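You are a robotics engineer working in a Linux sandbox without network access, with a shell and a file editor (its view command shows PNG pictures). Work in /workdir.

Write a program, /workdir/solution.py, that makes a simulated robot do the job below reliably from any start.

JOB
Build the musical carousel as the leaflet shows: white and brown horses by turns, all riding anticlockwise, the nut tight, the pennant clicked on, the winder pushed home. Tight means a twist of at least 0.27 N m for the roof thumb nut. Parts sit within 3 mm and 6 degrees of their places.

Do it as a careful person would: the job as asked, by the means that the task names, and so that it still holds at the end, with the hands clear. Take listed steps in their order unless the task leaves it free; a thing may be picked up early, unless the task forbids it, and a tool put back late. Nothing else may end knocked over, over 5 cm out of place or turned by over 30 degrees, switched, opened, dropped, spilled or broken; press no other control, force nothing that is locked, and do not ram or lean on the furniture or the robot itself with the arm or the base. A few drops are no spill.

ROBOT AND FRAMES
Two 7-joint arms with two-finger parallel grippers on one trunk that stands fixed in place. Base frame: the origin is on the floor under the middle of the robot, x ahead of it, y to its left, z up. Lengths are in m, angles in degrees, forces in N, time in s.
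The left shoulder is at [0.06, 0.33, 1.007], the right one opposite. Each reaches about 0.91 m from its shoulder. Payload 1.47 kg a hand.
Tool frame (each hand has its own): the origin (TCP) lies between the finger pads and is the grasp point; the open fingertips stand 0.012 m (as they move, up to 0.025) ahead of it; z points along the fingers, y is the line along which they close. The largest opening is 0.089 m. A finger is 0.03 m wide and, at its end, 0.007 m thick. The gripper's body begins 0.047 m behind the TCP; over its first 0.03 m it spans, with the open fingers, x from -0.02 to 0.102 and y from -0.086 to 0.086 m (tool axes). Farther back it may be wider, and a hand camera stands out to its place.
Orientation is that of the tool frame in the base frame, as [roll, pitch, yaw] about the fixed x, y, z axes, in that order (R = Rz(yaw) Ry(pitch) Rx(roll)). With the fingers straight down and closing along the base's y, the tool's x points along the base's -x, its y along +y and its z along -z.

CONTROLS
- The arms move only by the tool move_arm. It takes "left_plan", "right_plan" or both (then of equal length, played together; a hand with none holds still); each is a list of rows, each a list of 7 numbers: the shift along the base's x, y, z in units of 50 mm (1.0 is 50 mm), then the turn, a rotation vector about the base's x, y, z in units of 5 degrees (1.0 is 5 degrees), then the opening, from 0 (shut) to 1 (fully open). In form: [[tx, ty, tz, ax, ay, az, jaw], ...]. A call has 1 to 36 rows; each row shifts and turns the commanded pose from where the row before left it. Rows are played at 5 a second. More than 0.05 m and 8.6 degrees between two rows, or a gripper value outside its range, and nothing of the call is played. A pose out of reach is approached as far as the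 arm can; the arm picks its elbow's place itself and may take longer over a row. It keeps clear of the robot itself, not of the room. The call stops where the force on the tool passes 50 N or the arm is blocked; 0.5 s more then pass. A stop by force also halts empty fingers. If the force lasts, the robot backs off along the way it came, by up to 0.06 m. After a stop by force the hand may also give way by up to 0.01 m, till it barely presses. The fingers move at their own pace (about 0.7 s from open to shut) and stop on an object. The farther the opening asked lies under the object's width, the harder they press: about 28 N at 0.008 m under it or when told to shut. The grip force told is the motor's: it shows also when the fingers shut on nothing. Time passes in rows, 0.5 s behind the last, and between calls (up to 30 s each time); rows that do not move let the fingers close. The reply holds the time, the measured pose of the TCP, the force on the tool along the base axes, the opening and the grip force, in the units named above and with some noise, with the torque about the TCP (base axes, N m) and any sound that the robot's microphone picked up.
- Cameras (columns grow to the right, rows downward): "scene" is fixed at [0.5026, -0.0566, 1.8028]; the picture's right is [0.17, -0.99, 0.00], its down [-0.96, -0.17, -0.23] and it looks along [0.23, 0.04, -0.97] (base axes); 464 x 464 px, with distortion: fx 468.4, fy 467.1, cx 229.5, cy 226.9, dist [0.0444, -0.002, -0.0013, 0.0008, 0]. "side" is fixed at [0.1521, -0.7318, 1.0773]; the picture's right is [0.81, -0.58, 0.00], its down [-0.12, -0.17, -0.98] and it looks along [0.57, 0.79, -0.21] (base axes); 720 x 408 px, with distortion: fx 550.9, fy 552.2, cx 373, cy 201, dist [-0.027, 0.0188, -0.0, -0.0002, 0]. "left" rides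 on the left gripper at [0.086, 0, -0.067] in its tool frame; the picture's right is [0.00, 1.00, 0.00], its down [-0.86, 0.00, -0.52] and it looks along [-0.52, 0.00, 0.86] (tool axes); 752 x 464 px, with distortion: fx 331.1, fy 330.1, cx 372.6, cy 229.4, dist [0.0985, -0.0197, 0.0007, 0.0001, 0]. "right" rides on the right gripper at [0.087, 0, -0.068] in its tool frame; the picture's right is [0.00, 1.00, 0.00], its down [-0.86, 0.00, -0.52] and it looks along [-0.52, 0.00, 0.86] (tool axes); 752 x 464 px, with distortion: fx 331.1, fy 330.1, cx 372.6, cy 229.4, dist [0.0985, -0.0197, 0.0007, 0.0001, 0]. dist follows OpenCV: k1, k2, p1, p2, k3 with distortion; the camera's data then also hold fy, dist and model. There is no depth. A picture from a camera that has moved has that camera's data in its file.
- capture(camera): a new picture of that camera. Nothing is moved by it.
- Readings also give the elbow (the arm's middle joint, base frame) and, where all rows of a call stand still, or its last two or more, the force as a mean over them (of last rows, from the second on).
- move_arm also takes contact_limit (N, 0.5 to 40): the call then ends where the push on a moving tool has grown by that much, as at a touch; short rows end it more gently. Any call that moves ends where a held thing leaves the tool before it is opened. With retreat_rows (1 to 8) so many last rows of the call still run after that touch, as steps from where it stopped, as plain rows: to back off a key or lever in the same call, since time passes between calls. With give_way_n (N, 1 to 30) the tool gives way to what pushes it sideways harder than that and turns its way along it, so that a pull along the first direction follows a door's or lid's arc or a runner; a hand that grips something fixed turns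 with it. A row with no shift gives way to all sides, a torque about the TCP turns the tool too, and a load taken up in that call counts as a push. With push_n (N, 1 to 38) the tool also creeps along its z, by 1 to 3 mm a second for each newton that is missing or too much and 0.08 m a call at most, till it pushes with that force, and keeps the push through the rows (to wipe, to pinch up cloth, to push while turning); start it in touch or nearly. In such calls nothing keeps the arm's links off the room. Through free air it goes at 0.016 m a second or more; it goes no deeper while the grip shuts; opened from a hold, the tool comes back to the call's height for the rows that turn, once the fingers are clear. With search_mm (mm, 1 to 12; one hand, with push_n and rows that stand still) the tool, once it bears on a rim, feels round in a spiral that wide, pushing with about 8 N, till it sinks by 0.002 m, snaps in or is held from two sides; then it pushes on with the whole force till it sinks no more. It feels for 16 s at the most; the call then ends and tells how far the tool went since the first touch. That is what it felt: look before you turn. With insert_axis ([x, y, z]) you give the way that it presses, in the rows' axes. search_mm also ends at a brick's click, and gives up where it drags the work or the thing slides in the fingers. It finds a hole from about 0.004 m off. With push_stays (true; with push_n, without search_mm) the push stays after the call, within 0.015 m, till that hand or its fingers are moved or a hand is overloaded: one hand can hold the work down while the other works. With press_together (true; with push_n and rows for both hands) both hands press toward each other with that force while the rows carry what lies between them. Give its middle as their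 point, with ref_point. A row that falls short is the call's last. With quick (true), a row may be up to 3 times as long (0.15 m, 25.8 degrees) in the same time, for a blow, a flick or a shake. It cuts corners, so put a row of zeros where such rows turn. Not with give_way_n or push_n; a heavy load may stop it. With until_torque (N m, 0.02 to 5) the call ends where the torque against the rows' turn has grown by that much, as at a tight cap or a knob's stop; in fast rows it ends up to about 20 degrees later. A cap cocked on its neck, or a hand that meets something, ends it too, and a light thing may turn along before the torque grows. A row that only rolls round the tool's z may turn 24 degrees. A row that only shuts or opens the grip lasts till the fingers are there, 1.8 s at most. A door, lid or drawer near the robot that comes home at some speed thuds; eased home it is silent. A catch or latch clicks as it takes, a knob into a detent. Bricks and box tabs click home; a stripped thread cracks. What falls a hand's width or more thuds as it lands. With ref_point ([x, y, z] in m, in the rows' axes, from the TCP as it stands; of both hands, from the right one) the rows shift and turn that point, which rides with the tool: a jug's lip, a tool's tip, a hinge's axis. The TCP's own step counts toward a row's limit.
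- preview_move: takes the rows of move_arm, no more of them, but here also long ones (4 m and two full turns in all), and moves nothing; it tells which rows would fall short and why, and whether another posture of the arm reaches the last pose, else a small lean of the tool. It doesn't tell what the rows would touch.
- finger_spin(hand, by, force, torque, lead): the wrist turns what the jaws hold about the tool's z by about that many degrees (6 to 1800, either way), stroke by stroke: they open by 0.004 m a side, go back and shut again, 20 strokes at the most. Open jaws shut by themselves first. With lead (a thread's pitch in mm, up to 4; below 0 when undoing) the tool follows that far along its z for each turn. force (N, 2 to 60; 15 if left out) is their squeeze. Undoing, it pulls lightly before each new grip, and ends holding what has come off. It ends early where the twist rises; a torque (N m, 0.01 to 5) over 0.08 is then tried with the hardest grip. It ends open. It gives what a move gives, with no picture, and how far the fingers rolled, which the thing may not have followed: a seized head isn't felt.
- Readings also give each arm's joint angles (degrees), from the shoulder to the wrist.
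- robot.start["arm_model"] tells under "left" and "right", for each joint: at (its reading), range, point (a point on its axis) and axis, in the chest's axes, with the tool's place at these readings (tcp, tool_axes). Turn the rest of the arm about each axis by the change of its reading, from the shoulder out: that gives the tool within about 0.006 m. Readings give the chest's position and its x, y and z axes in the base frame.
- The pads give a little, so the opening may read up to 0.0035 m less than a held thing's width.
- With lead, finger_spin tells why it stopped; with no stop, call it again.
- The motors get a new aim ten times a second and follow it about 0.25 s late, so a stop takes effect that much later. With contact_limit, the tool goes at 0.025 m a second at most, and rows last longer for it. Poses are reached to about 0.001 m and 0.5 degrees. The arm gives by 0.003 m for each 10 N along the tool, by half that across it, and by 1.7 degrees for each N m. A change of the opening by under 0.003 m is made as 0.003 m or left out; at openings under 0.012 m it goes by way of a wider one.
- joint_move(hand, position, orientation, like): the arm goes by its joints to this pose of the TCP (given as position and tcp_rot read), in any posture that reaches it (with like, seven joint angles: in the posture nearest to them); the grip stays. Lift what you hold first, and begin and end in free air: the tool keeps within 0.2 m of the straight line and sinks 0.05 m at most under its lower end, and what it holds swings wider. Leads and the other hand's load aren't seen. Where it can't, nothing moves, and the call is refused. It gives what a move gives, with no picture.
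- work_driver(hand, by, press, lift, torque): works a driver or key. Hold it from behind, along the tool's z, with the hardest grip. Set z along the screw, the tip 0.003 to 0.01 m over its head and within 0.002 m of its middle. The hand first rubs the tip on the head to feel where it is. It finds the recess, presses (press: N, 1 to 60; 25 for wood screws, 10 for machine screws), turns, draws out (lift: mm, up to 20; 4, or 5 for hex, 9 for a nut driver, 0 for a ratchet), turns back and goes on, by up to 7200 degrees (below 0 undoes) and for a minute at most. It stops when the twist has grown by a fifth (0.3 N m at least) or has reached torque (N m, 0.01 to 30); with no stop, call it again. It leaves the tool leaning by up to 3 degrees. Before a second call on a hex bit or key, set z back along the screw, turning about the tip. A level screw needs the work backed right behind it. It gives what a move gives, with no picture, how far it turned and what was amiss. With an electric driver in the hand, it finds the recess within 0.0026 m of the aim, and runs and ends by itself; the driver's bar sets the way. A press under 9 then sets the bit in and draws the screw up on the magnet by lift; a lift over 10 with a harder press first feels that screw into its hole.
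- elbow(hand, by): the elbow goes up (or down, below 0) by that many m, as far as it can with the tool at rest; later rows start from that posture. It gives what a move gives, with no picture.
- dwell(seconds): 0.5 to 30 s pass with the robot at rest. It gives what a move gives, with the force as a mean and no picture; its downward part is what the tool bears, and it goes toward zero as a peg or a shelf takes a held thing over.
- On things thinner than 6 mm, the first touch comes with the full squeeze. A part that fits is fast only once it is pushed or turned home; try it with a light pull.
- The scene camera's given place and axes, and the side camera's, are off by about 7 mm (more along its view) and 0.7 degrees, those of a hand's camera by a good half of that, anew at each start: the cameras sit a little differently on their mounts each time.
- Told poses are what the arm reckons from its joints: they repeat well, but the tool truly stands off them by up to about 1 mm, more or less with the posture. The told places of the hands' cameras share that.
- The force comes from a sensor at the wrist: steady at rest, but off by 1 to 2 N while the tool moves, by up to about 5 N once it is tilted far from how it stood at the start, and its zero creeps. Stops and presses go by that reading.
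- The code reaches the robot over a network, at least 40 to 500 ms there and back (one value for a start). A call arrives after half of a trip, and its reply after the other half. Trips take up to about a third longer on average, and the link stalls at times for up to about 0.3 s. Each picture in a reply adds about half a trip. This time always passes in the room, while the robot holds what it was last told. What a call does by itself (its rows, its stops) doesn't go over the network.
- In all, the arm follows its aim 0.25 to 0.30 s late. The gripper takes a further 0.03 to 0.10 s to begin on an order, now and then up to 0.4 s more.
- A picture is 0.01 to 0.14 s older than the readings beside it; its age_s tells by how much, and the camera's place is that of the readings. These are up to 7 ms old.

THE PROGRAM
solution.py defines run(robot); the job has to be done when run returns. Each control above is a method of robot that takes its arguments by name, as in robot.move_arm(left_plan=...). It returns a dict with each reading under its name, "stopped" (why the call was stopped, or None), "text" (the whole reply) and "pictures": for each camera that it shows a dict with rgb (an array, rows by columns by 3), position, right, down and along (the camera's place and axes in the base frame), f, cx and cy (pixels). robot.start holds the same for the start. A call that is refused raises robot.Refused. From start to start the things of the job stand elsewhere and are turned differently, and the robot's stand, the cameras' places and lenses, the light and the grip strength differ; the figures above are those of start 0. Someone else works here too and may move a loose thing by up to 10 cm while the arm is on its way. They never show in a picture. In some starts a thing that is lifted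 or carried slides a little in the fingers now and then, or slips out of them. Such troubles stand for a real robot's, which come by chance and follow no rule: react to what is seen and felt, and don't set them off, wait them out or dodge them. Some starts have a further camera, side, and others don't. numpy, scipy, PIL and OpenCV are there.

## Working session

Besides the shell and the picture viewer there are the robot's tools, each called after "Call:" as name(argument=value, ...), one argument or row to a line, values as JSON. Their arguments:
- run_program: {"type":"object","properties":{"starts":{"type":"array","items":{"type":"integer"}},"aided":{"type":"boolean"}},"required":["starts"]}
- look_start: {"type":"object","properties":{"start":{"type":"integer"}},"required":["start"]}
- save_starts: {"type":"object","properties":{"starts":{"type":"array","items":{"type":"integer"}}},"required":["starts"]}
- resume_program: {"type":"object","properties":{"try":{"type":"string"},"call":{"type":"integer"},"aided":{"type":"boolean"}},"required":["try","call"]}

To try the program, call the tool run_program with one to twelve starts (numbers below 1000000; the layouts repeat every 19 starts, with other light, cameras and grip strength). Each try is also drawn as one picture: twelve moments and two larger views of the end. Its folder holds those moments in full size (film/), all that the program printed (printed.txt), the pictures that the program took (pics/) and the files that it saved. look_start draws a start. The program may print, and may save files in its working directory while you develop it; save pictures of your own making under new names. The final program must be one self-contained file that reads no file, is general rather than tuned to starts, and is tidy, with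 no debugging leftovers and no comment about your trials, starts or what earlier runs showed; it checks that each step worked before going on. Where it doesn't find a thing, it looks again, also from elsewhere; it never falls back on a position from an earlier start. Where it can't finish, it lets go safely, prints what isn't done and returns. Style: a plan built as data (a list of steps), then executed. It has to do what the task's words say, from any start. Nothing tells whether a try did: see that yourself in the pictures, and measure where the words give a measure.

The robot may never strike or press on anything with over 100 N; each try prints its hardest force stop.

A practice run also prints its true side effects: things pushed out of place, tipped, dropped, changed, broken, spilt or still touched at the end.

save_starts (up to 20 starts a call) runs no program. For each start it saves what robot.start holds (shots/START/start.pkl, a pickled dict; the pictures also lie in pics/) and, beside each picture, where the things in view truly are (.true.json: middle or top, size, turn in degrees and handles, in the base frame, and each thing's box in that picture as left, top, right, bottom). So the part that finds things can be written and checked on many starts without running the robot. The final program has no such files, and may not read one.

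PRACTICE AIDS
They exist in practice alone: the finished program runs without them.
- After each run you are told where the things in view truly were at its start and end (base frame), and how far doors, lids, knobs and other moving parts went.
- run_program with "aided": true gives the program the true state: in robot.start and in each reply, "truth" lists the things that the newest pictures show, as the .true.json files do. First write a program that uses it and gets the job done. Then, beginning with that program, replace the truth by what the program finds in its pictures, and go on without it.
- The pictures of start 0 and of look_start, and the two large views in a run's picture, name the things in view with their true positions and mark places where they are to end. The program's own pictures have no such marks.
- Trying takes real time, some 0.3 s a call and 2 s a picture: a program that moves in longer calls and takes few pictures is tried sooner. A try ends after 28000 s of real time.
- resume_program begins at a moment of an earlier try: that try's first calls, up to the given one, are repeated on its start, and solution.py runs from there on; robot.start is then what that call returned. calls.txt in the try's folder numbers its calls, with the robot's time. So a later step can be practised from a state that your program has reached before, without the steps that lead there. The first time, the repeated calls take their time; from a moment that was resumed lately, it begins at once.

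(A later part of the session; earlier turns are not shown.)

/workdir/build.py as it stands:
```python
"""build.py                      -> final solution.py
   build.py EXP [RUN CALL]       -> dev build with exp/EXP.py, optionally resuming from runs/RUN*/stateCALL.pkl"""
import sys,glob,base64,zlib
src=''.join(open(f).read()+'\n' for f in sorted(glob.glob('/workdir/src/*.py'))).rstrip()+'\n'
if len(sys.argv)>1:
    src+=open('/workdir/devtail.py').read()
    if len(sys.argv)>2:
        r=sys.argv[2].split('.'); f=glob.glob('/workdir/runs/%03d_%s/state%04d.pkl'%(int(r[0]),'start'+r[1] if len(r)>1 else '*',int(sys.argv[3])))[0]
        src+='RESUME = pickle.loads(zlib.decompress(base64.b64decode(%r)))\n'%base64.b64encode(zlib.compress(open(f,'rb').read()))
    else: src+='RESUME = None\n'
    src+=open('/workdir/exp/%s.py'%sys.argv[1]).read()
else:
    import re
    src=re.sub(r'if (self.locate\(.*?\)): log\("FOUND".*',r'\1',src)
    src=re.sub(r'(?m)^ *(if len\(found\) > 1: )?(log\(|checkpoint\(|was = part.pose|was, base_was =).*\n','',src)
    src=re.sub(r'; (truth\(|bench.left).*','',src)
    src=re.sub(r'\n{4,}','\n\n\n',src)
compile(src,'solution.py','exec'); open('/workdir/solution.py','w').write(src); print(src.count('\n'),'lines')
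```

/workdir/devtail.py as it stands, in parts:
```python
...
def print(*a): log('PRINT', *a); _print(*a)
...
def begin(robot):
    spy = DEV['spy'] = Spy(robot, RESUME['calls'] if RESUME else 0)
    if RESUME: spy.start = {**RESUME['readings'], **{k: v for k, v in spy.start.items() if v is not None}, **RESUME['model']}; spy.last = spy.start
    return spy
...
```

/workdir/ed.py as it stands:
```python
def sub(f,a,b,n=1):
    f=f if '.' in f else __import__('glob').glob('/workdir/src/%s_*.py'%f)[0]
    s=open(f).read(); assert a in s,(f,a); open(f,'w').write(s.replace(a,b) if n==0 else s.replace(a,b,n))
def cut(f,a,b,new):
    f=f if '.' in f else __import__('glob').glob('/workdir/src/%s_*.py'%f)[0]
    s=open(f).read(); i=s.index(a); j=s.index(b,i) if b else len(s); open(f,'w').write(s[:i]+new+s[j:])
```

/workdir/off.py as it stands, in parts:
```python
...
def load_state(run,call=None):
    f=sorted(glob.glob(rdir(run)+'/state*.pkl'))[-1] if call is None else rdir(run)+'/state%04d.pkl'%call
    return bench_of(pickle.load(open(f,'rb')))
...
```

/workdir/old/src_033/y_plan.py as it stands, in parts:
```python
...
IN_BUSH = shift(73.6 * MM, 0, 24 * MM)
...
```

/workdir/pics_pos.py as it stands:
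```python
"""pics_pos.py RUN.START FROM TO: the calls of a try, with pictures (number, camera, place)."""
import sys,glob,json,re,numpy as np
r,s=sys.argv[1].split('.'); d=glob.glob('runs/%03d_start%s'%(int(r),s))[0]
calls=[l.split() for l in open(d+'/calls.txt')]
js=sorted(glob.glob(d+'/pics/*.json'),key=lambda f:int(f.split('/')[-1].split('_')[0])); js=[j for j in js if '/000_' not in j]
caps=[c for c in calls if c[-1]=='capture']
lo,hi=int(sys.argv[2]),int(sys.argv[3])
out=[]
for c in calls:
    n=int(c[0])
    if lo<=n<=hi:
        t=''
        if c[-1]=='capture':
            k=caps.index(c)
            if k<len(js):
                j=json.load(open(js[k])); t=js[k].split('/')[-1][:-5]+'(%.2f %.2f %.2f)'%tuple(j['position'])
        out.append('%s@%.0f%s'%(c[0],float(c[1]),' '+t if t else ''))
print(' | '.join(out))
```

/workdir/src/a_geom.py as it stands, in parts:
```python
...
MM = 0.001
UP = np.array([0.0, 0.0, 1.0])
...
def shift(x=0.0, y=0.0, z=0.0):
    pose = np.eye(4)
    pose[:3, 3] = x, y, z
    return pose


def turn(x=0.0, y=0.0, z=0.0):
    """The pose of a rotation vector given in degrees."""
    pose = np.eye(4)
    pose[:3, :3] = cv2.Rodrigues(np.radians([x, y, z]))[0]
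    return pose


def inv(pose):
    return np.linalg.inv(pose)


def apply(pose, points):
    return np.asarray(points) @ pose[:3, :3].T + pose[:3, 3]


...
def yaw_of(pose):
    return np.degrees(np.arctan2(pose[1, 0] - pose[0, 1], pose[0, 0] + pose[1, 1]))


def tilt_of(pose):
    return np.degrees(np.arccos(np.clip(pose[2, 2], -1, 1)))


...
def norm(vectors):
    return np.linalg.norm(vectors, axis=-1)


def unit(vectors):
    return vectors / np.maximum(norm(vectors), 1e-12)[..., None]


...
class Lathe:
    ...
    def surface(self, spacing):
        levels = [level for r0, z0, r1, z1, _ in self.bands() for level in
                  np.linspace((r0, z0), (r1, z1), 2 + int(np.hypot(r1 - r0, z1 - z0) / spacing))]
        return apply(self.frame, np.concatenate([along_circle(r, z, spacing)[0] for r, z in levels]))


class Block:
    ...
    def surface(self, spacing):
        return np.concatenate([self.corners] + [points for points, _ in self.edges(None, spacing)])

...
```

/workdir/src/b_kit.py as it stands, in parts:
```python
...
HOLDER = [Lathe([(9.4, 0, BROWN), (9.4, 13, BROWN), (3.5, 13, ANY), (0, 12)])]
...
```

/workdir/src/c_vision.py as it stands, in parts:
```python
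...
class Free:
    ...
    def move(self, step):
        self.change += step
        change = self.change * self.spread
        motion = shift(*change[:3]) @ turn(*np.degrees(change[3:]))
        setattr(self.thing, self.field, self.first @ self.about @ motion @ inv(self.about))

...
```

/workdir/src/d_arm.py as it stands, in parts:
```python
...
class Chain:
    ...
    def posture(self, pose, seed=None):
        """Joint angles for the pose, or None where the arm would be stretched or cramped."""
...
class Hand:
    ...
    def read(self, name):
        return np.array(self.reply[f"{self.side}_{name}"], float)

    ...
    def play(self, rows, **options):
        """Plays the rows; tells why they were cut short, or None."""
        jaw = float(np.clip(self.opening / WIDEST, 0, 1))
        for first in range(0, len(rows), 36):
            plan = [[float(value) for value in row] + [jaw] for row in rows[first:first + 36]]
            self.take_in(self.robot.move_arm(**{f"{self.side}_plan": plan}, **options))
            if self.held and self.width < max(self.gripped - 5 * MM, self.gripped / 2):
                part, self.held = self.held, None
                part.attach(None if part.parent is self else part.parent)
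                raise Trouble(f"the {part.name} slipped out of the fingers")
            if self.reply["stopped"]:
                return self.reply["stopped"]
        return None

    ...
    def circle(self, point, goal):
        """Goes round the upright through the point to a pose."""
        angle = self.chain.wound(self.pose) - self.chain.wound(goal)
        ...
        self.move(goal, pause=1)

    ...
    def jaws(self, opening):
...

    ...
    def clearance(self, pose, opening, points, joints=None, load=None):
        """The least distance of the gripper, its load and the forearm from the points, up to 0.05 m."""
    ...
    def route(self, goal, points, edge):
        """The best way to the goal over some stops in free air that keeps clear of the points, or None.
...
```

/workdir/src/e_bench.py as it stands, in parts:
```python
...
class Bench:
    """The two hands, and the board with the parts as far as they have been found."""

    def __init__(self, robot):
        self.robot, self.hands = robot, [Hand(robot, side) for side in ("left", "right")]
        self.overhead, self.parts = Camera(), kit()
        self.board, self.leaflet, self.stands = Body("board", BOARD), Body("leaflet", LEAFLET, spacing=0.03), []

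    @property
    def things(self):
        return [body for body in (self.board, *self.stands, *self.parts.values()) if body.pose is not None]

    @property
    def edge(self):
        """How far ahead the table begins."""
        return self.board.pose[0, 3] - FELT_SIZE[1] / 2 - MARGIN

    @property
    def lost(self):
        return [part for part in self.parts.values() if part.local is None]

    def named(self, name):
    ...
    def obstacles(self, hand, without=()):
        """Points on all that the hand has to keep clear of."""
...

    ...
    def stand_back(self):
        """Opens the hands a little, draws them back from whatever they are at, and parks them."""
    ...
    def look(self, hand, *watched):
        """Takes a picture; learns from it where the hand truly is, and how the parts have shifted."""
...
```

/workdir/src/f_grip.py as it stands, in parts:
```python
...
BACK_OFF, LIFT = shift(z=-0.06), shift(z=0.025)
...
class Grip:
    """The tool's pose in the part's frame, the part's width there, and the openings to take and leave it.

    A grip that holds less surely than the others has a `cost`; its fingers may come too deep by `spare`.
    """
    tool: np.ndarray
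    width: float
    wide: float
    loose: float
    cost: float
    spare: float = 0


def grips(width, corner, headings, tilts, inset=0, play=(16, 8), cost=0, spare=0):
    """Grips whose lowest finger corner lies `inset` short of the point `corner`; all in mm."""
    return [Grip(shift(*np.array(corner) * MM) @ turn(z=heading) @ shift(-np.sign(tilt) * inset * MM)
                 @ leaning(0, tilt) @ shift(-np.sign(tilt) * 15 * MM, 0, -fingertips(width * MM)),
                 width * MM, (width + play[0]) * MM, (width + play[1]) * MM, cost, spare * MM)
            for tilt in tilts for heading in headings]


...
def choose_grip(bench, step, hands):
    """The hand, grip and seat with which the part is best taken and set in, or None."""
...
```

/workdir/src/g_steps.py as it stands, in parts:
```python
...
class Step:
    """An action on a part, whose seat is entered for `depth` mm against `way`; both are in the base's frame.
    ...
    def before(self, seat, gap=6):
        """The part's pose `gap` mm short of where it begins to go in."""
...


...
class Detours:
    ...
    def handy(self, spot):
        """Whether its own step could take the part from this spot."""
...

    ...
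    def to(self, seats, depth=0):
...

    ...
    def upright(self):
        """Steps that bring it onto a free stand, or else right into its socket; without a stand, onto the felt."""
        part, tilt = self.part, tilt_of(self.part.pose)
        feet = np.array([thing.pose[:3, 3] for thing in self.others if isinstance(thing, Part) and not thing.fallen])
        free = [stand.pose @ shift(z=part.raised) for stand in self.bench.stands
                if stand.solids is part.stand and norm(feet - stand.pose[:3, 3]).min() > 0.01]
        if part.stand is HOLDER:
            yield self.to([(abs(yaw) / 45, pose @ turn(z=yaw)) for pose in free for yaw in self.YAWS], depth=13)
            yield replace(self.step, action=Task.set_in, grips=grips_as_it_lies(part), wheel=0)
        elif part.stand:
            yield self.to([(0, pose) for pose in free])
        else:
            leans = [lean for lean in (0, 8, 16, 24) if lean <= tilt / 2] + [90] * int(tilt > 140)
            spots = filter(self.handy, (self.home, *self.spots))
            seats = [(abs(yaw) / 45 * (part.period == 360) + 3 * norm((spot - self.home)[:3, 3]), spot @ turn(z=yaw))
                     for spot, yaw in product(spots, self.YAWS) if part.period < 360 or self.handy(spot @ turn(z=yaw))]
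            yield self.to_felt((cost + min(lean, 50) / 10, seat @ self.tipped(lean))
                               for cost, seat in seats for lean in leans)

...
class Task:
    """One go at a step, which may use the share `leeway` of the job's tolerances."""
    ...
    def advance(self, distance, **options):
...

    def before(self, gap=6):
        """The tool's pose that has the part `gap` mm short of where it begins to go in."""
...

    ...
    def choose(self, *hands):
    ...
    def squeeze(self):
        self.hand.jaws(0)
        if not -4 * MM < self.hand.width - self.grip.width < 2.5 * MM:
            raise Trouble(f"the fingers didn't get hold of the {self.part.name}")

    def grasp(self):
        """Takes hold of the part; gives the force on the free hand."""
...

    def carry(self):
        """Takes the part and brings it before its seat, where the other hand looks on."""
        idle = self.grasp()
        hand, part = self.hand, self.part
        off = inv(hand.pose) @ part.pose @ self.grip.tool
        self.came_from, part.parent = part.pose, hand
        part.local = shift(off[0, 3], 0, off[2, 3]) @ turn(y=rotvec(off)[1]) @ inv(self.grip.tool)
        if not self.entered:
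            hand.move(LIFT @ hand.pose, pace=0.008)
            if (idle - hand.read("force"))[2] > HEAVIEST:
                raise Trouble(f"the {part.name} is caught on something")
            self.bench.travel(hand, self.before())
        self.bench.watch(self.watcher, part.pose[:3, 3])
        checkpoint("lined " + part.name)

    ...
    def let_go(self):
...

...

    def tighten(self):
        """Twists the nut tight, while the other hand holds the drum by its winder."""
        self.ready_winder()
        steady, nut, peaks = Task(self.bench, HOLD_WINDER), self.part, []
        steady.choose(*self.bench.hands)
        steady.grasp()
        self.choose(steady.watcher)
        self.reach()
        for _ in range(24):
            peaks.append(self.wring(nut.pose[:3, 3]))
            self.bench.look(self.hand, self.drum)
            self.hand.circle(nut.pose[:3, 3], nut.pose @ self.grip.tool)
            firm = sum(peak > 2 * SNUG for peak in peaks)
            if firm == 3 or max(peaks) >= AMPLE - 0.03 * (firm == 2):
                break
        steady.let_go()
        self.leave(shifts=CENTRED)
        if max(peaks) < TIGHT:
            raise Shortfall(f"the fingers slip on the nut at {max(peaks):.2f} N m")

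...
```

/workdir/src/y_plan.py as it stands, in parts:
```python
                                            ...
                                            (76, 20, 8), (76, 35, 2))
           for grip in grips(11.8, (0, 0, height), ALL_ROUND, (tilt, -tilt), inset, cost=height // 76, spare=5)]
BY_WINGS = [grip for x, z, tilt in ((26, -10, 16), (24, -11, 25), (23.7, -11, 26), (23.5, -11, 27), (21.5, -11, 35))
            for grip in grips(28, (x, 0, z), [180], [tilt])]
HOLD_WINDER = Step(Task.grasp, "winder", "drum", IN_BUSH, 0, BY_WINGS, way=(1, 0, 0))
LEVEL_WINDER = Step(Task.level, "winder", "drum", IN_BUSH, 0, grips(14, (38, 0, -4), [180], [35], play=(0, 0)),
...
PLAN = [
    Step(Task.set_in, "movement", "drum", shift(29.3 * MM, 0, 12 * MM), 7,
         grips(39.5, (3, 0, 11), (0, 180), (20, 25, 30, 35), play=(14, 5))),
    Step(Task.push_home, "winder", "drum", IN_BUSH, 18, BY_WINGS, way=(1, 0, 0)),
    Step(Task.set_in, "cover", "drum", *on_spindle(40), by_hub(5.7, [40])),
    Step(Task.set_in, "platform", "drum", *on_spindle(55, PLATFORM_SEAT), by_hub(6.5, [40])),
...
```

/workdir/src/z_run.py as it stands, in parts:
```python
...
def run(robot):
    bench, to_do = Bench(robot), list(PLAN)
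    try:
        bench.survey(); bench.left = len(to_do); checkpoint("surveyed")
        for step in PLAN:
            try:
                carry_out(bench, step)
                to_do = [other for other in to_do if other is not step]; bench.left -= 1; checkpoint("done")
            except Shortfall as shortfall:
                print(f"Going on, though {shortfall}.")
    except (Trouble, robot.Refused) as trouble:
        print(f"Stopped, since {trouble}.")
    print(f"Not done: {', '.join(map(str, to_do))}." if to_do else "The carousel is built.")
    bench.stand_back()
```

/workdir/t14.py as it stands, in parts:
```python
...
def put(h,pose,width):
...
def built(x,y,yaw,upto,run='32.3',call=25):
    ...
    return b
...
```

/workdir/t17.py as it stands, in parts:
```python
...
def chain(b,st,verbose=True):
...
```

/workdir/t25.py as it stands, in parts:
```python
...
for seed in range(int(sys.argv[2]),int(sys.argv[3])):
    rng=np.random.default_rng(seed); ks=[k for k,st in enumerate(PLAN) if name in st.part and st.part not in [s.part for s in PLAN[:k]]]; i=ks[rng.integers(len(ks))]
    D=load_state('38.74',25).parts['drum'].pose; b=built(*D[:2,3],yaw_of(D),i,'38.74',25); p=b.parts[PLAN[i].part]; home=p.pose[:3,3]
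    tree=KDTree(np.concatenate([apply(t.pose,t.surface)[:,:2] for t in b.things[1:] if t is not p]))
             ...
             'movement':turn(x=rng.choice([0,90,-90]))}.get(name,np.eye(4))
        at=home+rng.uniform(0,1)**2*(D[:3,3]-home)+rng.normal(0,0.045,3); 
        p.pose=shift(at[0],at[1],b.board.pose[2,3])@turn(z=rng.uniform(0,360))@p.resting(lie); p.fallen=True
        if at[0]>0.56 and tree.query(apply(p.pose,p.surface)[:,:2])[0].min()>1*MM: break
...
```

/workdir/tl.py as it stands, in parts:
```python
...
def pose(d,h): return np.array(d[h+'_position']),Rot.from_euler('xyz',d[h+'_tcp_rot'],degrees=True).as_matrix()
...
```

```bash
cd /workdir && python - <<'E'
from ed import *
# gentle hold
sub('f','''    A grip that holds less surely than the others has a `cost`; its fingers may come too deep by `spare`.
''','''    A grip that holds less surely than the others has a `cost`; its fingers may come too deep by `spare`.
    They are driven to the opening `shut`, which for a gentle hold is only a little under the width.
''')
sub('f','''    spare: float = 0

''','''    spare: float = 0
    shut: float = 0

''')
sub('f','play=(16, 8), cost=0, spare=0):','play=(16, 8), cost=0, spare=0, shut=0):')
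sub('f','(width + play[1]) * MM, cost, spare * MM)','(width + play[1]) * MM, cost, spare * MM, shut * MM)')
sub('y','''(tilt, -tilt), inset, cost=height // 76, spare=5)]''','''(tilt, -tilt), inset,
                             cost=height // 76, spare=5, shut=8)]''')
sub('g','''        self.hand.jaws(0)
        if not -4 * MM < self.hand.width - self.grip.width < 2.5 * MM:
''','''        self.hand.jaws(self.grip.shut)
        if self.hand.slack or not -4 * MM < self.hand.width - self.grip.width < 2.5 * MM:
''')
sub('d','''            if self.held and self.width < max(self.gripped - 5 * MM, self.gripped / 2):''','''            if self.held and (self.slack or self.width < max(self.gripped - 5 * MM, self.gripped / 2)):''')
sub('d','''    @property
    def gripper(self):''','''    @property
    def slack(self):
        return self.read("grip_force") < 3

    @property
    def gripper(self):''')
# lift
sub('g','''            hand.move(LIFT @ hand.pose, pace=0.008)
''','''            self.lift()
''')
sub('g','''    def carry(self):
''','''    def lift(self):
        """Lifts the part by the first of a few ways that is free, or else by the freest.

        A horse is leant away from the table's edge, so that it topples inward should it be lost;
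        what has fallen may have to be drawn out from under the carousel first.
        """
        hand, part, foot = self.hand, self.part, self.part.pose[:3, 3]
        points = self.bench.obstacles(hand, self.bench.stands)
        outward = unit((foot - self.drum.pose[:3, 3]) * (1, 1, 0))
        leans = (16, 10, 0) if part.stand is HOLDER and not part.fallen else (0,)
        ways = [[shift(*foot + out * outward + share * (LIFT[2, 3] + lean * MM / 4) * UP)
                 @ turn(y=lean * share ** 1.5) @ shift(*-foot) @ hand.pose for share in (0.25, 0.5, 0.75, 1)]
                for out, lean in product((0, 8 * MM * part.fallen), leans)]

        def freedom(poses):
            joints = hand.chain.posture(poses[-1])
            gaps = [hand.clearance(pose, hand.width, points, joints, hand.load) for pose in poses]
            return min(4 * MM, *gaps) - (joints is None)

        hand.move(*max(ways, key=freedom), pace=0.012)

    def carry(self):
''')
sub('g','''            self.bench.look(self.hand, self.drum)
            self.hand.circle(''','''            self.bench.look(self.hand, self.drum)
            steady.follow()
            self.hand.circle(''')
sub('g','''    def tighten(self):
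''','''    def follow(self):
        """Keeps the held winder home in a drum that creeps away from the hand."""
        behind = (self.hand.pose - self.goal @ self.grip.tool)[:3, 3] @ self.way
        if behind > 2.5 * MM:
            self.advance(behind - MM, pace=0.002, pause=1)

    def tighten(self):
''')
# winder off the felt
sub('y','''HOLD_WINDER =''','''OFF_THE_FELT = grips(28, (14.5, 0, -2.2), [180], (40, 47, 54), cost=5)
PUSH_WINDER = Step(Task.push_home, "winder", "drum", IN_BUSH, 18, BY_WINGS + OFF_THE_FELT, way=(1, 0, 0))
HOLD_WINDER =''')
s=open('src/y_plan.py').read().replace('    Step(Task.push_home, "winder", "drum", IN_BUSH, 18, BY_WINGS, way=(1, 0, 0)),\n','    replace(PUSH_WINDER),\n'); open('src/y_plan.py','w').write(s)
sub('g','''        """Steps that bring it onto a free stand, or else right into its socket; without a stand, onto the felt."""''','''        """Steps that bring a horse into a holder or its socket, and other parts to where they are handy."""''')
sub('g','''        elif part.stand:
            yield self.to([(0, pose) for pose in free])
        else:
            leans =''','''        else:
            yield self.to([(0, pose) for pose in free if self.handy(pose)])
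            leans =''')
E
cat t17.py; grep -n "is not step" src/*.py
```

```text
from t14 import *
def chain(b,st,verbose=True):
    p=b.parts[st.part]; out=[]
    for _ in range(4):
        c=choose_grip(b,st,b.hands)
        if c: out.append('OK %s'%c[0].side[0]); return out
        try: ds=[Detours(b,st).best()]
        except NoGrip: ds=[]
        for d in ds:
            i=0 if d.depth==13 else 1 if d.depth else 2
            c=choose_grip(b,d,b.hands)
            if not c: out.append('no%d'%i); continue
            h,g,seat=c; B=b.named(d.base).pose
            take=p.pose@g.tool; goal=B@seat
            put(h,h.rest,0.05); r1=h.route(take@BACK_OFF,b.obstacles(h),b.edge)
            put(h,shift(z=0.025)@take,g.width); h.held=p; p.parent=h; p.local=inv(g.tool)
            r2=h.route(h.bringing(B@d.before(seat)),b.obstacles(h),b.edge); h.held=None; p.parent=None; put(h,h.rest,WIDEST)
            out.append('d%d %s w%.0f c%.1f t%.0f>%.0f lean%.0f at(%.0f %.0f) r%s/%s'%(i,h.side[0],g.width/MM,g.cost,180-tilt_of(take),180-tilt_of(goal@g.tool),tilt_of(goal),*goal[:2,3]/MM,r1 and len(r1),r2 and len(r2)))
            p.pose=goal; p.fallen=tilt_of(goal)>45
            if 5<tilt_of(goal)<45: p.pose=shift(*goal[:2,3],b.board.pose[2,3])@turn(z=yaw_of(goal))
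            break
        else: break
    return out+['FAIL']
if __name__=='__main__':
  for s in sys.argv[1:]:
    run='34.'+s; L=pickle.load(open('v/dr%s.pkl'%run,'rb')); call=int(sorted(glob.glob(rdir(run)+'/state*.pkl'))[0][-8:-4])
    gone=[n for n,p in load_state(run).parts.items() if p.pose is None]
    for n in gone:
        i=[k for k,st in enumerate(PLAN) if st.part==n][0]; D=load_state(run,call).parts['drum'].pose
        b=built(*D[:2,3],yaw_of(D),0,run,call)
        for p in b.parts.values(): p.home=shift(*p.pose[:2,3],b.board.pose[2,3])@turn(z=yaw_of(p.pose))
        for st in PLAN[:i]:
            p=b.parts[st.part]; p.parent,p.local=b.parts[st.base],st.seat
            if st.wheel>0: p.parent.local=p.parent.local@turn(z=st.wheel); p.parent.wheeled=90
        p=b.parts[n]; p.pose,p.fallen=L[n]
        if p.pose is None: print(s,n,'not found'); continue
        t=time.time(); print(s,n,'(%.0f %.0f %.0f t%.0f)'%(*p.pose[:3,3]/MM,tilt_of(p.pose)),*chain(b,PLAN[i]),'%.0fs'%(time.time()-t),sep=' | ',flush=True)
src/z_run.py:26:                to_do = [other for other in to_do if other is not step]; bench.left -= 1; checkpoint("done")
```

```bash
cd /workdir && python - <<'E'
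from ed import *
s=open('src/y_plan.py').read().replace('replace(PUSH_WINDER)','PUSH_WINDER'); open('src/y_plan.py','w').write(s)
sub('z','bench, to_do = Bench(robot), list(PLAN)','bench, to_do = Bench(robot), dict(enumerate(PLAN))')
sub('z','        for step in PLAN:\n','        for number, step in enumerate(PLAN):\n')
sub('z','to_do = [other for other in to_do if other is not step];','del to_do[number];')
sub('z','map(str, to_do))','map(str, to_do.values()))')
E
cat > t38.py <<'E'
"""horses: chosen lift and the route from it"""
from t14 import *
for run in sys.argv[1].split(','):
    D=load_state(run,25).parts['drum'].pose; print(run)
    for i,st in enumerate(PLAN):
        if st.action is not Task.mount: continue
        b=built(*D[:2,3],yaw_of(D),i,run,25); p=b.parts[st.part]; T=Task(b,st)
        T.hand,T.grip,T.seat=h,g,seat=choose_grip(b,st,b.hands); take=p.pose@g.tool
        put(h,take,g.width); h.held=p; p.parent=h; p.local=inv(g.tool); t=time.time()
        got=[]; h.move=lambda *poses,**k: got.extend(poses); T.lift(); put(h,got[-1],g.width); lean=tilt_of(p.pose); t1=time.time()-t
        r=h.route(T.before(),b.obstacles(h),b.edge)
        if r is None: print(st.part,lean,'NONE'); continue
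        P=np.array([apply(q@p.local,p.surface.mean(0)) for q in [h.pose]+r]); Q=np.array([q[:3,3] for q in [h.pose]+r])
        keys=[0]+[k for k in range(1,len(Q)) if norm(Q[k]-Q[k-1])<1e-6 and np.allclose(r[k-1],r[k-2])]
        print('  %-19s lean %.0f'%(st.part,lean),len(r),'rows',*['(%.0f %.0f %.0f t%.0f)'%(*P[k,:2]/MM,(Q[k,2]-take[2,3])/MM,tilt_of(([h.pose]+r)[k]@p.local)) for k in keys],'%.1f+%.1fs'%(t1,time.time()-t),flush=True)
E
head -12 off.py; python t38.py 42.112,42.113,42.115,42.117,42.120
```

```text
import os
os.environ['OMP_NUM_THREADS']='1';os.environ['OPENBLAS_NUM_THREADS']='1'
import glob,pickle,json,time,sys
for _f in sorted(glob.glob('/workdir/src/[a-y]_*.py')): exec(compile(open(_f).read(),_f,'exec'))
np.set_printoptions(precision=2,suppress=True,linewidth=200)
def toolpose(d,h):
    T=shift(*d[h+'_position']); T[:3,:3]=Rotation.from_euler('xyz',d[h+'_tcp_rot'],degrees=True).as_matrix(); return T
def fmt(T): return '[%.2f %.2f %.2f | %.2f %.2f yaw %.2f]'%(*(T[:3,3]*1000),*rotvec(T@turn(z=-yaw_of(T)))[:2],yaw_of(T))
def draw(view,outlines,sc=2,crop=None,rot=True):
    im=cv2.resize(view.image.astype(np.uint8)[:,:,::-1],None,fx=sc,fy=sc,interpolation=cv2.INTER_CUBIC)
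    for o in outlines:
        if o.view is not view: continue
42.112
  first brown horse   lean 18 15 rows (646 -177 25 t18) (700 -40 77 t0) 0.1+0.6s
  second brown horse  lean 18 26 rows (580 -220 25 t18) (640 -115 85 t18) (640 5 85 t18) (701 50 78 t0) 0.1+2.0s
  first white horse   lean 18 37 rows (578 -310 25 t18) (691 5 265 t18) (691 125 155 t18) (701 50 77 t0) 0.1+3.9s
  second white horse  lean 18 26 rows (582 -130 25 t18) (662 -130 25 t18) (706 -119 25 t0) (706 -119 85 t0) (700 -40 77 t0) 0.1+1.0s
42.113
  first brown horse   lean 18 15 rows (650 -173 25 t18) (704 -37 77 t0) 0.1+0.6s
  second brown horse  lean 18 25 rows (584 -217 25 t18) (643 -195 85 t18) (600 112 51 t30) (704 53 78 t0) 0.1+3.3s
  first white horse   lean 18 36 rows (582 -307 25 t18) (694 5 265 t18) (694 125 155 t18) (704 53 78 t0) 0.1+4.2s
  second white horse  lean 18 26 rows (586 -127 25 t18) (666 -127 25 t18) (710 -119 25 t0) (710 -119 85 t0) (704 -37 77 t0) 0.1+1.0s
42.115
  first brown horse   lean 18 15 rows (656 -178 25 t18) (707 -40 77 t0) 0.1+0.6s
  second brown horse  lean 18 26 rows (591 -223 25 t18) (645 -115 85 t18) (645 5 85 t18) (706 50 77 t0) 0.1+2.3s
  first white horse   lean 18 37 rows (591 -313 25 t18) (696 5 265 t18) (646 125 155 t18) (706 50 77 t0) 0.0+3.6s
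  second white horse  lean 18 15 rows (591 -133 25 t18) (707 -40 77 t0) 0.1+0.7s
42.117
  first brown horse   lean 18 15 rows (660 -184 25 t18) (711 -46 77 t0) 0.1+0.5s
  second brown horse  lean 18 26 rows (595 -229 25 t18) (649 -115 85 t18) (649 5 85 t18) (709 44 78 t0) 0.1+2.2s
  first white horse   lean 18 34 rows (595 -319 25 t18) (650 -115 155 t18) (650 5 155 t18) (650 125 155 t18) (709 44 77 t0) 0.1+4.4s
  second white horse  lean 18 15 rows (595 -139 25 t18) (711 -46 77 t0) 0.1+0.8s
42.120
  first brown horse   lean 18 15 rows (660 -184 25 t18) (711 -45 77 t0) 0.1+0.6s
  second brown horse  lean 18 29 rows (595 -229 25 t18) (649 -115 25 t18) (649 -115 85 t18) (649 5 85 t18) (709 45 77 t0) 0.1+2.6s
  first white horse   lean 18 34 rows (595 -318 25 t18) (650 -115 155 t18) (650 5 155 t18) (650 125 155 t18) (709 45 77 t0) 0.1+4.5s
  second white horse  lean 18 15 rows (595 -139 25 t18) (711 -45 77 t0) 0.1+0.9s
```

```bash
cd /workdir && sed 's/ks=\[k for k,st in enumerate(PLAN) if name in st.part and st.part not in \[s.part for s in PLAN\[:k\]\]\]; i=ks\[rng.integers(len(ks))\]/i=18/; s/home=p.pose\[:3,3\]/home=p.pose[:3,3]; p.parent=None; p.pose=shift(*home)/; s/at=home+rng.uniform(0,1)\*\*2\*(D\[:3,3\]-home)+rng.normal(0,0.045,3);/at=home+(0,-0.02,0)+rng.normal(0,0.02,3);/; s/turn(z=rng.uniform(0,360))/turn(z=-90+rng.normal(0,60))/' t25.py > t39.py; (timeout 550 python t39.py winder 0 12 > /tmp/a.txt &  timeout 550 python t25.py winder 0 10 > /tmp/b.txt; wait); cut -c1-220 /tmp/a.txt; echo; cut -c1-220 /tmp/b.txt
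```

```text
0|winder|(685 -114 dir0 t0)|OK r|0s
1|winder|(706 -115 dir0 t0)|d2 r w28 c2.0 t0>0 lean0 at(650 -110) r17/8|OK r|6s
2|winder|(691 -138 dir0 t0)|d2 r w28 c1.7 t0>0 lean0 at(739 -162) r16/10|OK r|6s
3|winder|(708 -100 dir0 t0)|OK r|0s
4|winder|(733 -76 dir0 t0)|OK r|0s
5|winder|(703 -124 dir0 t0)|d2 r w28 c1.8 t0>0 lean0 at(737 -242) r16/10|OK r|6s
6|winder|(648 -92 dir0 t0)|d2 r w28 c3.5 t50>50 lean0 at(666 -284) r17/34|OK r|13s
7|winder|(694 -107 dir0 t0)|d2 r w28 c3.0 t10>10 lean0 at(739 -162) r16/9|OK r|5s
8|winder|(672 -96 dir0 t0)|OK r|0s
9|winder|(691 -106 dir0 t0)|FAIL|4s
10|winder|(709 -98 dir0 t0)|d2 r w28 c3.5 t20>20 lean0 at(651 -110) r17/7|OK r|5s
11|winder|(724 -99 dir0 t0)|OK r|0s

0|winder|(660 146 dir0 t0)|d2 l w28 c2.0 t0>0 lean0 at(656 170) r16/8|OK r|3s
1|winder|(598 207 dir0 t0)|d2 l w28 c1.8 t0>0 lean0 at(656 170) r17/5|OK r|3s
2|winder|(576 141 dir0 t0)|d2 l w28 c1.7 t0>0 lean0 at(656 170) r14/25|OK r|3s
3|winder|(666 152 dir0 t0)|d2 l w28 c1.8 t0>0 lean0 at(656 170) r15/9|OK r|3s
4|winder|(680 192 dir0 t0)|d2 l w6 c5.5 t0>0 lean0 at(656 170) r19/4|OK r|3s
5|winder|(687 177 dir0 t0)|d2 l w6 c4.8 t0>0 lean0 at(656 170) r15/17|OK r|3s
6|winder|(597 44 dir0 t0)|OK r|0s
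7|winder|(688 150 dir0 t0)|OK r|0s
8|winder|(701 130 dir0 t0)|d2 l w28 c1.7 t0>0 lean0 at(656 170) r16/22|OK r|3s
9|winder|(702 161 dir0 t0)|d2 l w28 c1.7 t0>0 lean0 at(656 170) r16/7|OK r|3s
```

```bash
cd /workdir
for s in 112 115; do grep -n "CHECKPOINT" runs/042_start$s/log.txt | tail -7 | tr '\n' ' '; echo; done
cat > exp/pull.py <<'E'
_run = run
@guarded
def run(robot):
    spy = begin(robot)
    def survey(bench):
        t = Task(bench, HOLD_WINDER); t.choose(*bench.hands); t.grasp(); t.advance(-0.0185, pace=0.004, pause=2); t.let_go()
        bench.stand_back()
    Bench.survey = survey
    PLAN[:] = PLAN[-2:]
    _run(spy); log('END cpu %.0f' % time.process_time())
E
```

```text
754:CHECKPOINT 552 trouble cpu 149 807:CHECKPOINT 595 lined pennant cpu 178 827:CHECKPOINT 608 done cpu 182 852:CHECKPOINT 625 done cpu 183 885:CHECKPOINT 650 lined winder cpu 187 895:CHECKPOINT 656 done cpu 188 919:CHECKPOINT 674 done cpu 191 
806:CHECKPOINT 599 done cpu 150 819:CHECKPOINT 609 lined pennant cpu 153 842:CHECKPOINT 622 done cpu 156 869:CHECKPOINT 641 done cpu 158 900:CHECKPOINT 664 lined winder cpu 162 910:CHECKPOINT 670 done cpu 163 931:CHECKPOINT 685 done cpu 166 
```

```bash
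cd /workdir && python build.py pull 42.115 641
```

```text
2335 lines
```

Call:
resume_program(
  try="runs/042_start115",
  call=641,
  aided=true,
)

```text
start 115: the program ran to its end; ended at 1619 s after 120 calls; force stops 0; side effects: none; picture: runs/050_start115/film.png
truly, at the start (base frame, m): carousel drum middle [0.707, 0.003, 0.854], turned -90.0 degrees; music movement middle [0.582, 0.17, 0.762], turned -90.0 degrees; drum cover middle [0.777, 0.284, 0.756], turned -90.0 degrees; carousel platform middle [0.617, 0.288, 0.758], turned -90.0 degrees; white carousel horse middle [0.578, -0.133, 0.797], turned -90.0 degrees; brown carousel horse middle [0.578, -0.223, 0.797], turned -90.0 degrees; white carousel horse middle [0.578, -0.313, 0.797], turned -90.0 degrees; brown carousel horse middle [0.643, -0.178, 0.797], turned -90.0 degrees; mirror column middle [0.641, -0.281, 0.792], turned -90.0 degrees; carousel roof middle [0.766, -0.271, 0.769], turned -90.0 degrees; carousel winder middle [0.657, 0.169, 0.764], turned -90.0 degrees; roof thumb nut middle [0.577, 0.095, 0.761], turned -90.0 degrees; carousel pennant middle [0.577, -0.042, 0.768], turned -90.0 degrees; carousel project board middle [0.707, 0.004, 0.751], turned -90.0 degrees
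truly, at the end (base frame, m): carousel drum middle [0.71, 0.007, 0.854], turned -92.0 degrees; music movement middle [0.709, -0.022, 0.774], turned -92.0 degrees; drum cover middle [0.71, 0.008, 0.796], turned -92.0 degrees; carousel platform middle [0.71, 0.008, 0.813], turned -1.0 degrees; white carousel horse middle [0.711, -0.037, 0.856], turned -3.0 degrees; brown carousel horse middle [0.665, 0.007, 0.856], turned -93.0 degrees; white carousel horse middle [0.709, 0.054, 0.856], turned -179.0 degrees; brown carousel horse middle [0.755, 0.009, 0.856], turned 86.0 degrees; mirror column middle [0.71, 0.008, 0.865], turned -92.0 degrees; carousel roof middle [0.71, 0.008, 0.928], turned -92.0 degrees; carousel winder middle [0.708, -0.065, 0.773], turned -92.0 degrees; roof thumb nut middle [0.71, 0.008, 0.961], turned -83.0 degrees; carousel pennant middle [0.709, 0.001, 0.985], turned -92.0 degrees
Once more, since the winder isn't to be seen in its place.
The carousel is built.
```

```bash
cd /workdir && python build.py >/dev/null; grep -v "^ *#\|^ *|" runs/050_start115/log.txt | cut -c1-170 | head -60
```

```text
STEP grasp the winder right heading 180 tilt 35 [23.42 -0.00 17.90 | -0.00 -145.00 yaw 180.00]
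TAKE winder [1.54 0.75 -0.18 | -1.62 2.52 yaw 1.49] err [1.21 -0.48 0.13 | 0.04 0.01 yaw -0.05] dru 83/211 cov 93/28 pla 88/173 col 84/93 fwhor 55/31 swhor 72/265 fbhor 7
TRUE winder [0.708, -0.066, 0.773] off [0.61 -0.31 0.54] yaw -91.0 believed -90.5 tilt 3 [0.768, 0.777]
CHECKPOINT 652 surveyed cpu 3
STEP level the winder right heading 180 tilt 35 [40.03 -0.00 25.05 | -0.00 -145.00 yaw 180.00]
FOLLOW 0.33 > 0.50 [-0.05 -0.01 0.18 | 0.00 0.00 yaw -0.11] [78.31 -0.04 24.28 | 88.32 2.67 yaw 0.35]
TAKE winder [4.73 -0.27 0.44 | 88.33 2.46 yaw 0.22] err [1.32 -0.12 0.24 | -0.02 -0.02 yaw -0.02] dru 86/219 cov 97/32 pla 85/192 roo 53/13 col 87/93 fwhor 52/56 swhor 70
TRUE winder [0.707, -0.084, 0.752] off [0. -13.58 -21.04] yaw -87.0 believed -91.2 tilt 0 [0.749, 0.755]
LEVEL [0.39 15.1 0.1 ] [-0.7 -1.3 0.7]
FOLLOW 0.29 > 0.33 [0.00 0.00 0.00 | 0.00 0.00 yaw 0.00] [73.60 0.00 24.00 | -0.13 -0.03 yaw 0.00]
FOLLOW 0.32 > 0.49 [-0.00 0.01 0.03 | 0.00 0.00 yaw -0.03] [74.28 -0.20 24.02 | 86.43 1.83 yaw -0.65]
REFIT [0.23 0.19 0.21 0.19 0.2 0.2 0.19 0.21 0.18 0.19 0.16 0.19 0.18 0.19 0.2 0.19 0.18 0.18 0.21 0.19 0.2 0.17 0.19 0.2 ]
LEFT winder [0.81 -0.94 0.11 | 87.79 1.97 yaw 0.10] dru 72/389 cov 78/124 pla 69/413 roo 55/139 col 75/177 fwhor 50/19 swhor 58/302 fbhor 66/52 sbhor 55/121 win 22/111
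TRUE winder [0.707, -0.084, 0.752] off [0.91 -17.95 -20.87] yaw -87.0 believed -91.4 tilt 0 [0.749, 0.755]
TRUE drum [0.71, 0.006, 0.854] off [1.06 -0.61 -0.35] yaw -92.0 believed -91.5 tilt 0 [0.749, 0.96]
CHECKPOINT 671 trouble cpu 19
CHECKPOINT 671 trouble cpu 19
PRINT Once more, since the winder isn't to be seen in its place.
FOLLOW 0.36 > 0.40 [0.00 -0.00 0.00 | 0.00 0.00 yaw 0.00] [73.58 -0.02 24.00 | 0.95 0.08 yaw -0.78]
REFIT [0.2 0.16 0.15 0.12 0.16 0.15 0.15 0.15 0.13 0.15 0.12 0.17 0.16 0.15 0.12 0.17 0.15 0.16 0.15 0.17 0.11 0.15 0.11 0.17]
LEFT winder [-0.93 -0.76 1.03 | -0.31 -0.07 yaw -2.16] dru 80/285 cov 81/92 pla 72/316 roo 62/30 col 81/140 fwhor 35/29 swhor 71/268 fbhor 56/91 sbhor 66/49 win 20/60
TRUE winder [0.707, -0.084, 0.752] off [1.58 -19.42 -21.76] yaw -87.0 believed -93.8 tilt 0 [0.749, 0.755]
TRUE drum [0.71, 0.006, 0.854] off [1.86 -0.35 -0.34] yaw -92.0 believed -91.6 tilt 0 [0.749, 0.96]
REFIT [0.9 0.86]
REFIT [0.1 0.13 0.12 0.07 0.13 0.1 0.11 0.12 0.07 0.07 0.07 0.08 0.12 0.07 0.12 0.1 0.16 0.09 0.11 0.1 0.07 0.07 0.08 0.08]
LOCATE winder 0.67/0 0.67/0 0.67/0 0.67/1 0.67/0 0.66/0 0.66/0
FOUND winder [706.18 -84.16 750.95 | -0.89 0.36 yaw -87.18]
TRUE winder [0.707, -0.084, 0.752] off [0.83 -0.04 1.06] yaw -87.0 believed -87.2 tilt 0 [0.749, 0.755]
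STEP push home the winder right heading 180 tilt 47 [22.39 -0.00 25.66 | -0.00 -133.00 yaw 180.00]
TAKE winder [-0.03 0.10 0.16 | 0.22 0.10 yaw 0.57] err [0.96 0.38 0.69 | 0.06 0.02 yaw -0.08] dru 77/228 cov 74/42 pla 79/127 roo 81/15 col 81/88 fwhor 55/75 swhor 73/223
TRUE winder [0.707, -0.084, 0.752] off [0.73 -0.07 0.9 ] yaw -87.0 believed -86.6 tilt 0 [0.749, 0.755]
CHECKPOINT 719 lined winder cpu 49
REFIT [0.76 0.74]
SIGHT [-0.76 -0.06 -0.04 | -0.03 0.15 yaw 0.09] base [-0.82 -0.49 -0.04 | 0.00 0.00 yaw 0.59] [0.69, 0.79, 0.5, 0.86]
TRUE winder [0.707, -0.09, 0.773] off [0.62 -0.53 0.63] yaw -92.0 believed -91.2 tilt 1 [0.77, 0.777]
AT [16.66 0.25 0.19 | -0.16 0.38 yaw -0.06] [707.80 8.68 748.68 | 0.00 0.00 yaw -91.14]
AT [13.26 -0.02 -0.31 | -0.16 0.38 yaw -0.02] [707.77 8.77 748.67 | 0.00 0.00 yaw -91.17]
AT [9.99 0.54 -0.31 | -0.16 0.38 yaw 0.00] [707.77 8.81 748.68 | 0.00 0.00 yaw -91.19]
AT [6.20 0.66 -0.31 | -0.16 0.38 yaw 0.01] [707.69 8.82 748.68 | 0.00 0.00 yaw -91.21]
AT [2.59 0.45 -0.41 | -0.16 0.38 yaw 0.02] [707.64 8.82 748.68 | 0.00 0.00 yaw -91.21]
AT [0.09 0.15 -0.26 | -0.10 0.28 yaw -0.04] [707.66 8.86 748.68 | 0.00 0.00 yaw -91.23]
AT [0.08 0.23 -0.24 | -0.17 0.08 yaw -0.06] [707.66 8.86 748.68 | 0.00 0.00 yaw -91.23]
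REFIT [0.86 0.81]
LEFT winder [-0.35 -0.35 -0.59 | -1.44 3.08 yaw 1.70] dru 77/434 cov 78/153 pla 81/428 roo 55/123 col 83/190 fwhor 49/104 swhor 70/478 fbhor 89/57 sbhor 74/80 win 86/101
TRUE winder [0.708, -0.065, 0.773] off [2.2 -0.73 0.91] yaw -92.0 believed -89.9 tilt 3 [0.769, 0.777]
TRUE drum [0.71, 0.007, 0.854] off [1.88 -0.24 -0.28] yaw -92.0 believed -91.6 tilt 0 [0.749, 0.96]
CHECKPOINT 741 done cpu 55
STEP level the winder right heading 180 tilt 35 [40.03 -0.00 25.05 | -0.00 -145.00 yaw 180.00]
TAKE winder [1.07 0.85 -0.18 | -1.50 3.17 yaw 0.26] err [1.38 -0.13 0.30 | 0.03 -0.03 yaw -0.03] dru 84/227 cov 97/32 pla 88/191 roo 55/20 col 93/97 fwhor 29/47 swhor 75/
TRUE winder [0.708, -0.065, 0.773] off [1.03 0.37 0.49] yaw -92.0 believed -91.3 tilt 3 [0.769, 0.777]
LEVEL [0.6 12.5 1.01] [-1.2 -1.8 1.3]
REFIT [0.84 0.81]
LEFT winder [-0.59 -0.09 -0.67 | 0.06 4.14 yaw 1.14] dru 73/415 cov 79/123 pla 77/407 roo 55/145 col 79/166 fwhor 46/15 swhor 59/308 fbhor 81/45 sbhor 72/157 win 84/102
TRUE winder [0.708, -0.065, 0.773] off [1.47 -0.66 1.03] yaw -92.0 believed -90.4 tilt 2 [0.769, 0.776]
TRUE drum [0.71, 0.007, 0.854] off [1.41 0.06 -0.23] yaw -92.0 believed -91.6 tilt 0 [0.749, 0.96]
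CHECKPOINT 756 done cpu 58
PRINT The carousel is built.
END cpu 58
```

```bash
cd /workdir && for s in 125 135; do n=$(wc -l < runs/043_start$s/calls.txt); python pics_pos.py 43.$s $((n-170)) $n | tr '|' '\n' | grep "_" | tr '\n' '|' | cut -c1-1700; echo; echo; done
```

```text
 561@1250 613_left(0.70 0.02 1.08) | 568@1260 620_left(0.68 0.06 1.11) | 569@1261 621_right(0.71 -0.24 0.85) | 572@1273 624_right(0.54 -0.19 0.82) | 583@1297 636_right(0.68 -0.11 1.00) | 584@1298 637_left(0.56 0.15 1.09) | 597@1319 650_left(0.56 0.15 1.09) | 598@1320 651_right(0.67 -0.15 1.03) | 601@1328 654_right(0.71 -0.15 1.05) | 612@1348 665_left(0.54 0.55 1.10) | 613@1348 666_right(0.71 -0.15 1.05) | 619@1370 673_left(0.56 -0.09 1.08) | 620@1371 674_right(0.71 -0.27 1.05) | 626@1393 680_left(0.67 0.11 0.99) | 628@1397 682_left(0.54 0.14 0.97) | 630@1406 684_left(0.69 0.29 1.01) | 632@1410 686_left(0.54 0.25 0.92) | 634@1416 688_left(0.71 0.20 1.05) | 637@1426 691_right(0.67 -0.11 0.99) | 639@1430 693_right(0.54 -0.14 0.98) | 641@1439 695_right(0.69 -0.29 1.01) | 643@1443 698_right(0.54 -0.26 0.92) | 645@1449 700_right(0.71 -0.20 1.05) | 648@1459 703_right(0.71 -0.15 1.05) | 661@1479 716_left(0.54 0.56 1.10) | 662@1480 717_right(0.71 -0.15 1.05) | 664@1485 719_right(0.70 -0.26 0.85) | 675@1510 730_left(0.47 -0.07 0.91) | 676@1511 731_right(0.71 -0.24 0.86) | 680@1523 736_right(0.70 -0.24 0.85) | 691@1546 747_left(0.44 -0.07 0.84) | 694@1550 750_left(0.44 -0.07 0.84) | 695@1551 751_right(0.71 -0.24 0.85) | 699@1563 755_right(0.71 -0.26 0.85) | 712@1591 768_left(0.47 -0.07 0.91) | 713@1592 769_right(0.71 -0.24 0.86) |


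 503@1090 552_right(0.69 -0.22 0.85) | 508@1104 557_left(0.67 0.08 1.11) | 522@1119 571_left(0.70 0.04 1.08) | 529@1129 578_left(0.67 0.08 1.11) | 530@1130 579_right(0.70 -0.22 0.85) | 533@1142 582_right(0.53 -0.17 0.82) | 540@1160 590_right(0.67 -0.09 1.00) | 541@1161 591_left(0.55 0.17 1.09) | 551@1176 601_left(0.55 0.17 1.09) | 552@1176 602_right(0.66 -0.13 1.03) | 555@1184 605_right(0.70 -0.13 1.05) | 570@1208 621_left(0.54 0.55 1.10) | 571@1208 622_right(0.70 -0.13 1.05) | 577@1229 628_left(0.55 -0.07 1.08) | 578@1230 629_right(0.71 -0.25 1.05) | 584@1251 635_left(0.67 0.12 0.99) | 586@1255 637_left(0.53 0.16 0.97) | 588@1264 639_left(0.69 0.30 1.01) | 590@1267 641_left(0.53 0.27 0.92) | 592@1273 644_left(0.71 0.22 1.05) | 595@1283 647_right(0.66 -0.09 0.99) | 597@1290 649_right(0.52 -0.12 0.98) | 599@1299 651_right(0.68 -0.26 1.01) | 601@1303 653_right(0.53 -0.23 0.92) | 603@1309 655_right(0.70 -0.18 1.06) | 606@1318 658_right(0.70 -0.13 1.05) | 616@1335 668_left(0.54 0.55 1.10) | 617@1335 669_right(0.70 -0.13 1.05) | 619@1340 671_right(0.69 -0.23 0.85) | 631@1366 684_left(0.46 -0.05 0.91) | 632@1366 685_right(0.69 -0.22 0.86) | 636@1378 689_right(0.69 -0.22 0.85) | 646@1398 699_left(0.43 -0.05 0.84) | 649@1402 702_left(0.43 -0.05 0.84) | 650@1402 703_right(0.69 -0.22 0.85) | 654@1414 708_right(0.69 -0.23 0.85) | 666@1440 720_left(0.46 -0.05 0.91) | 667@1440 721_right(0.69 -0.22 0.86) |
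```

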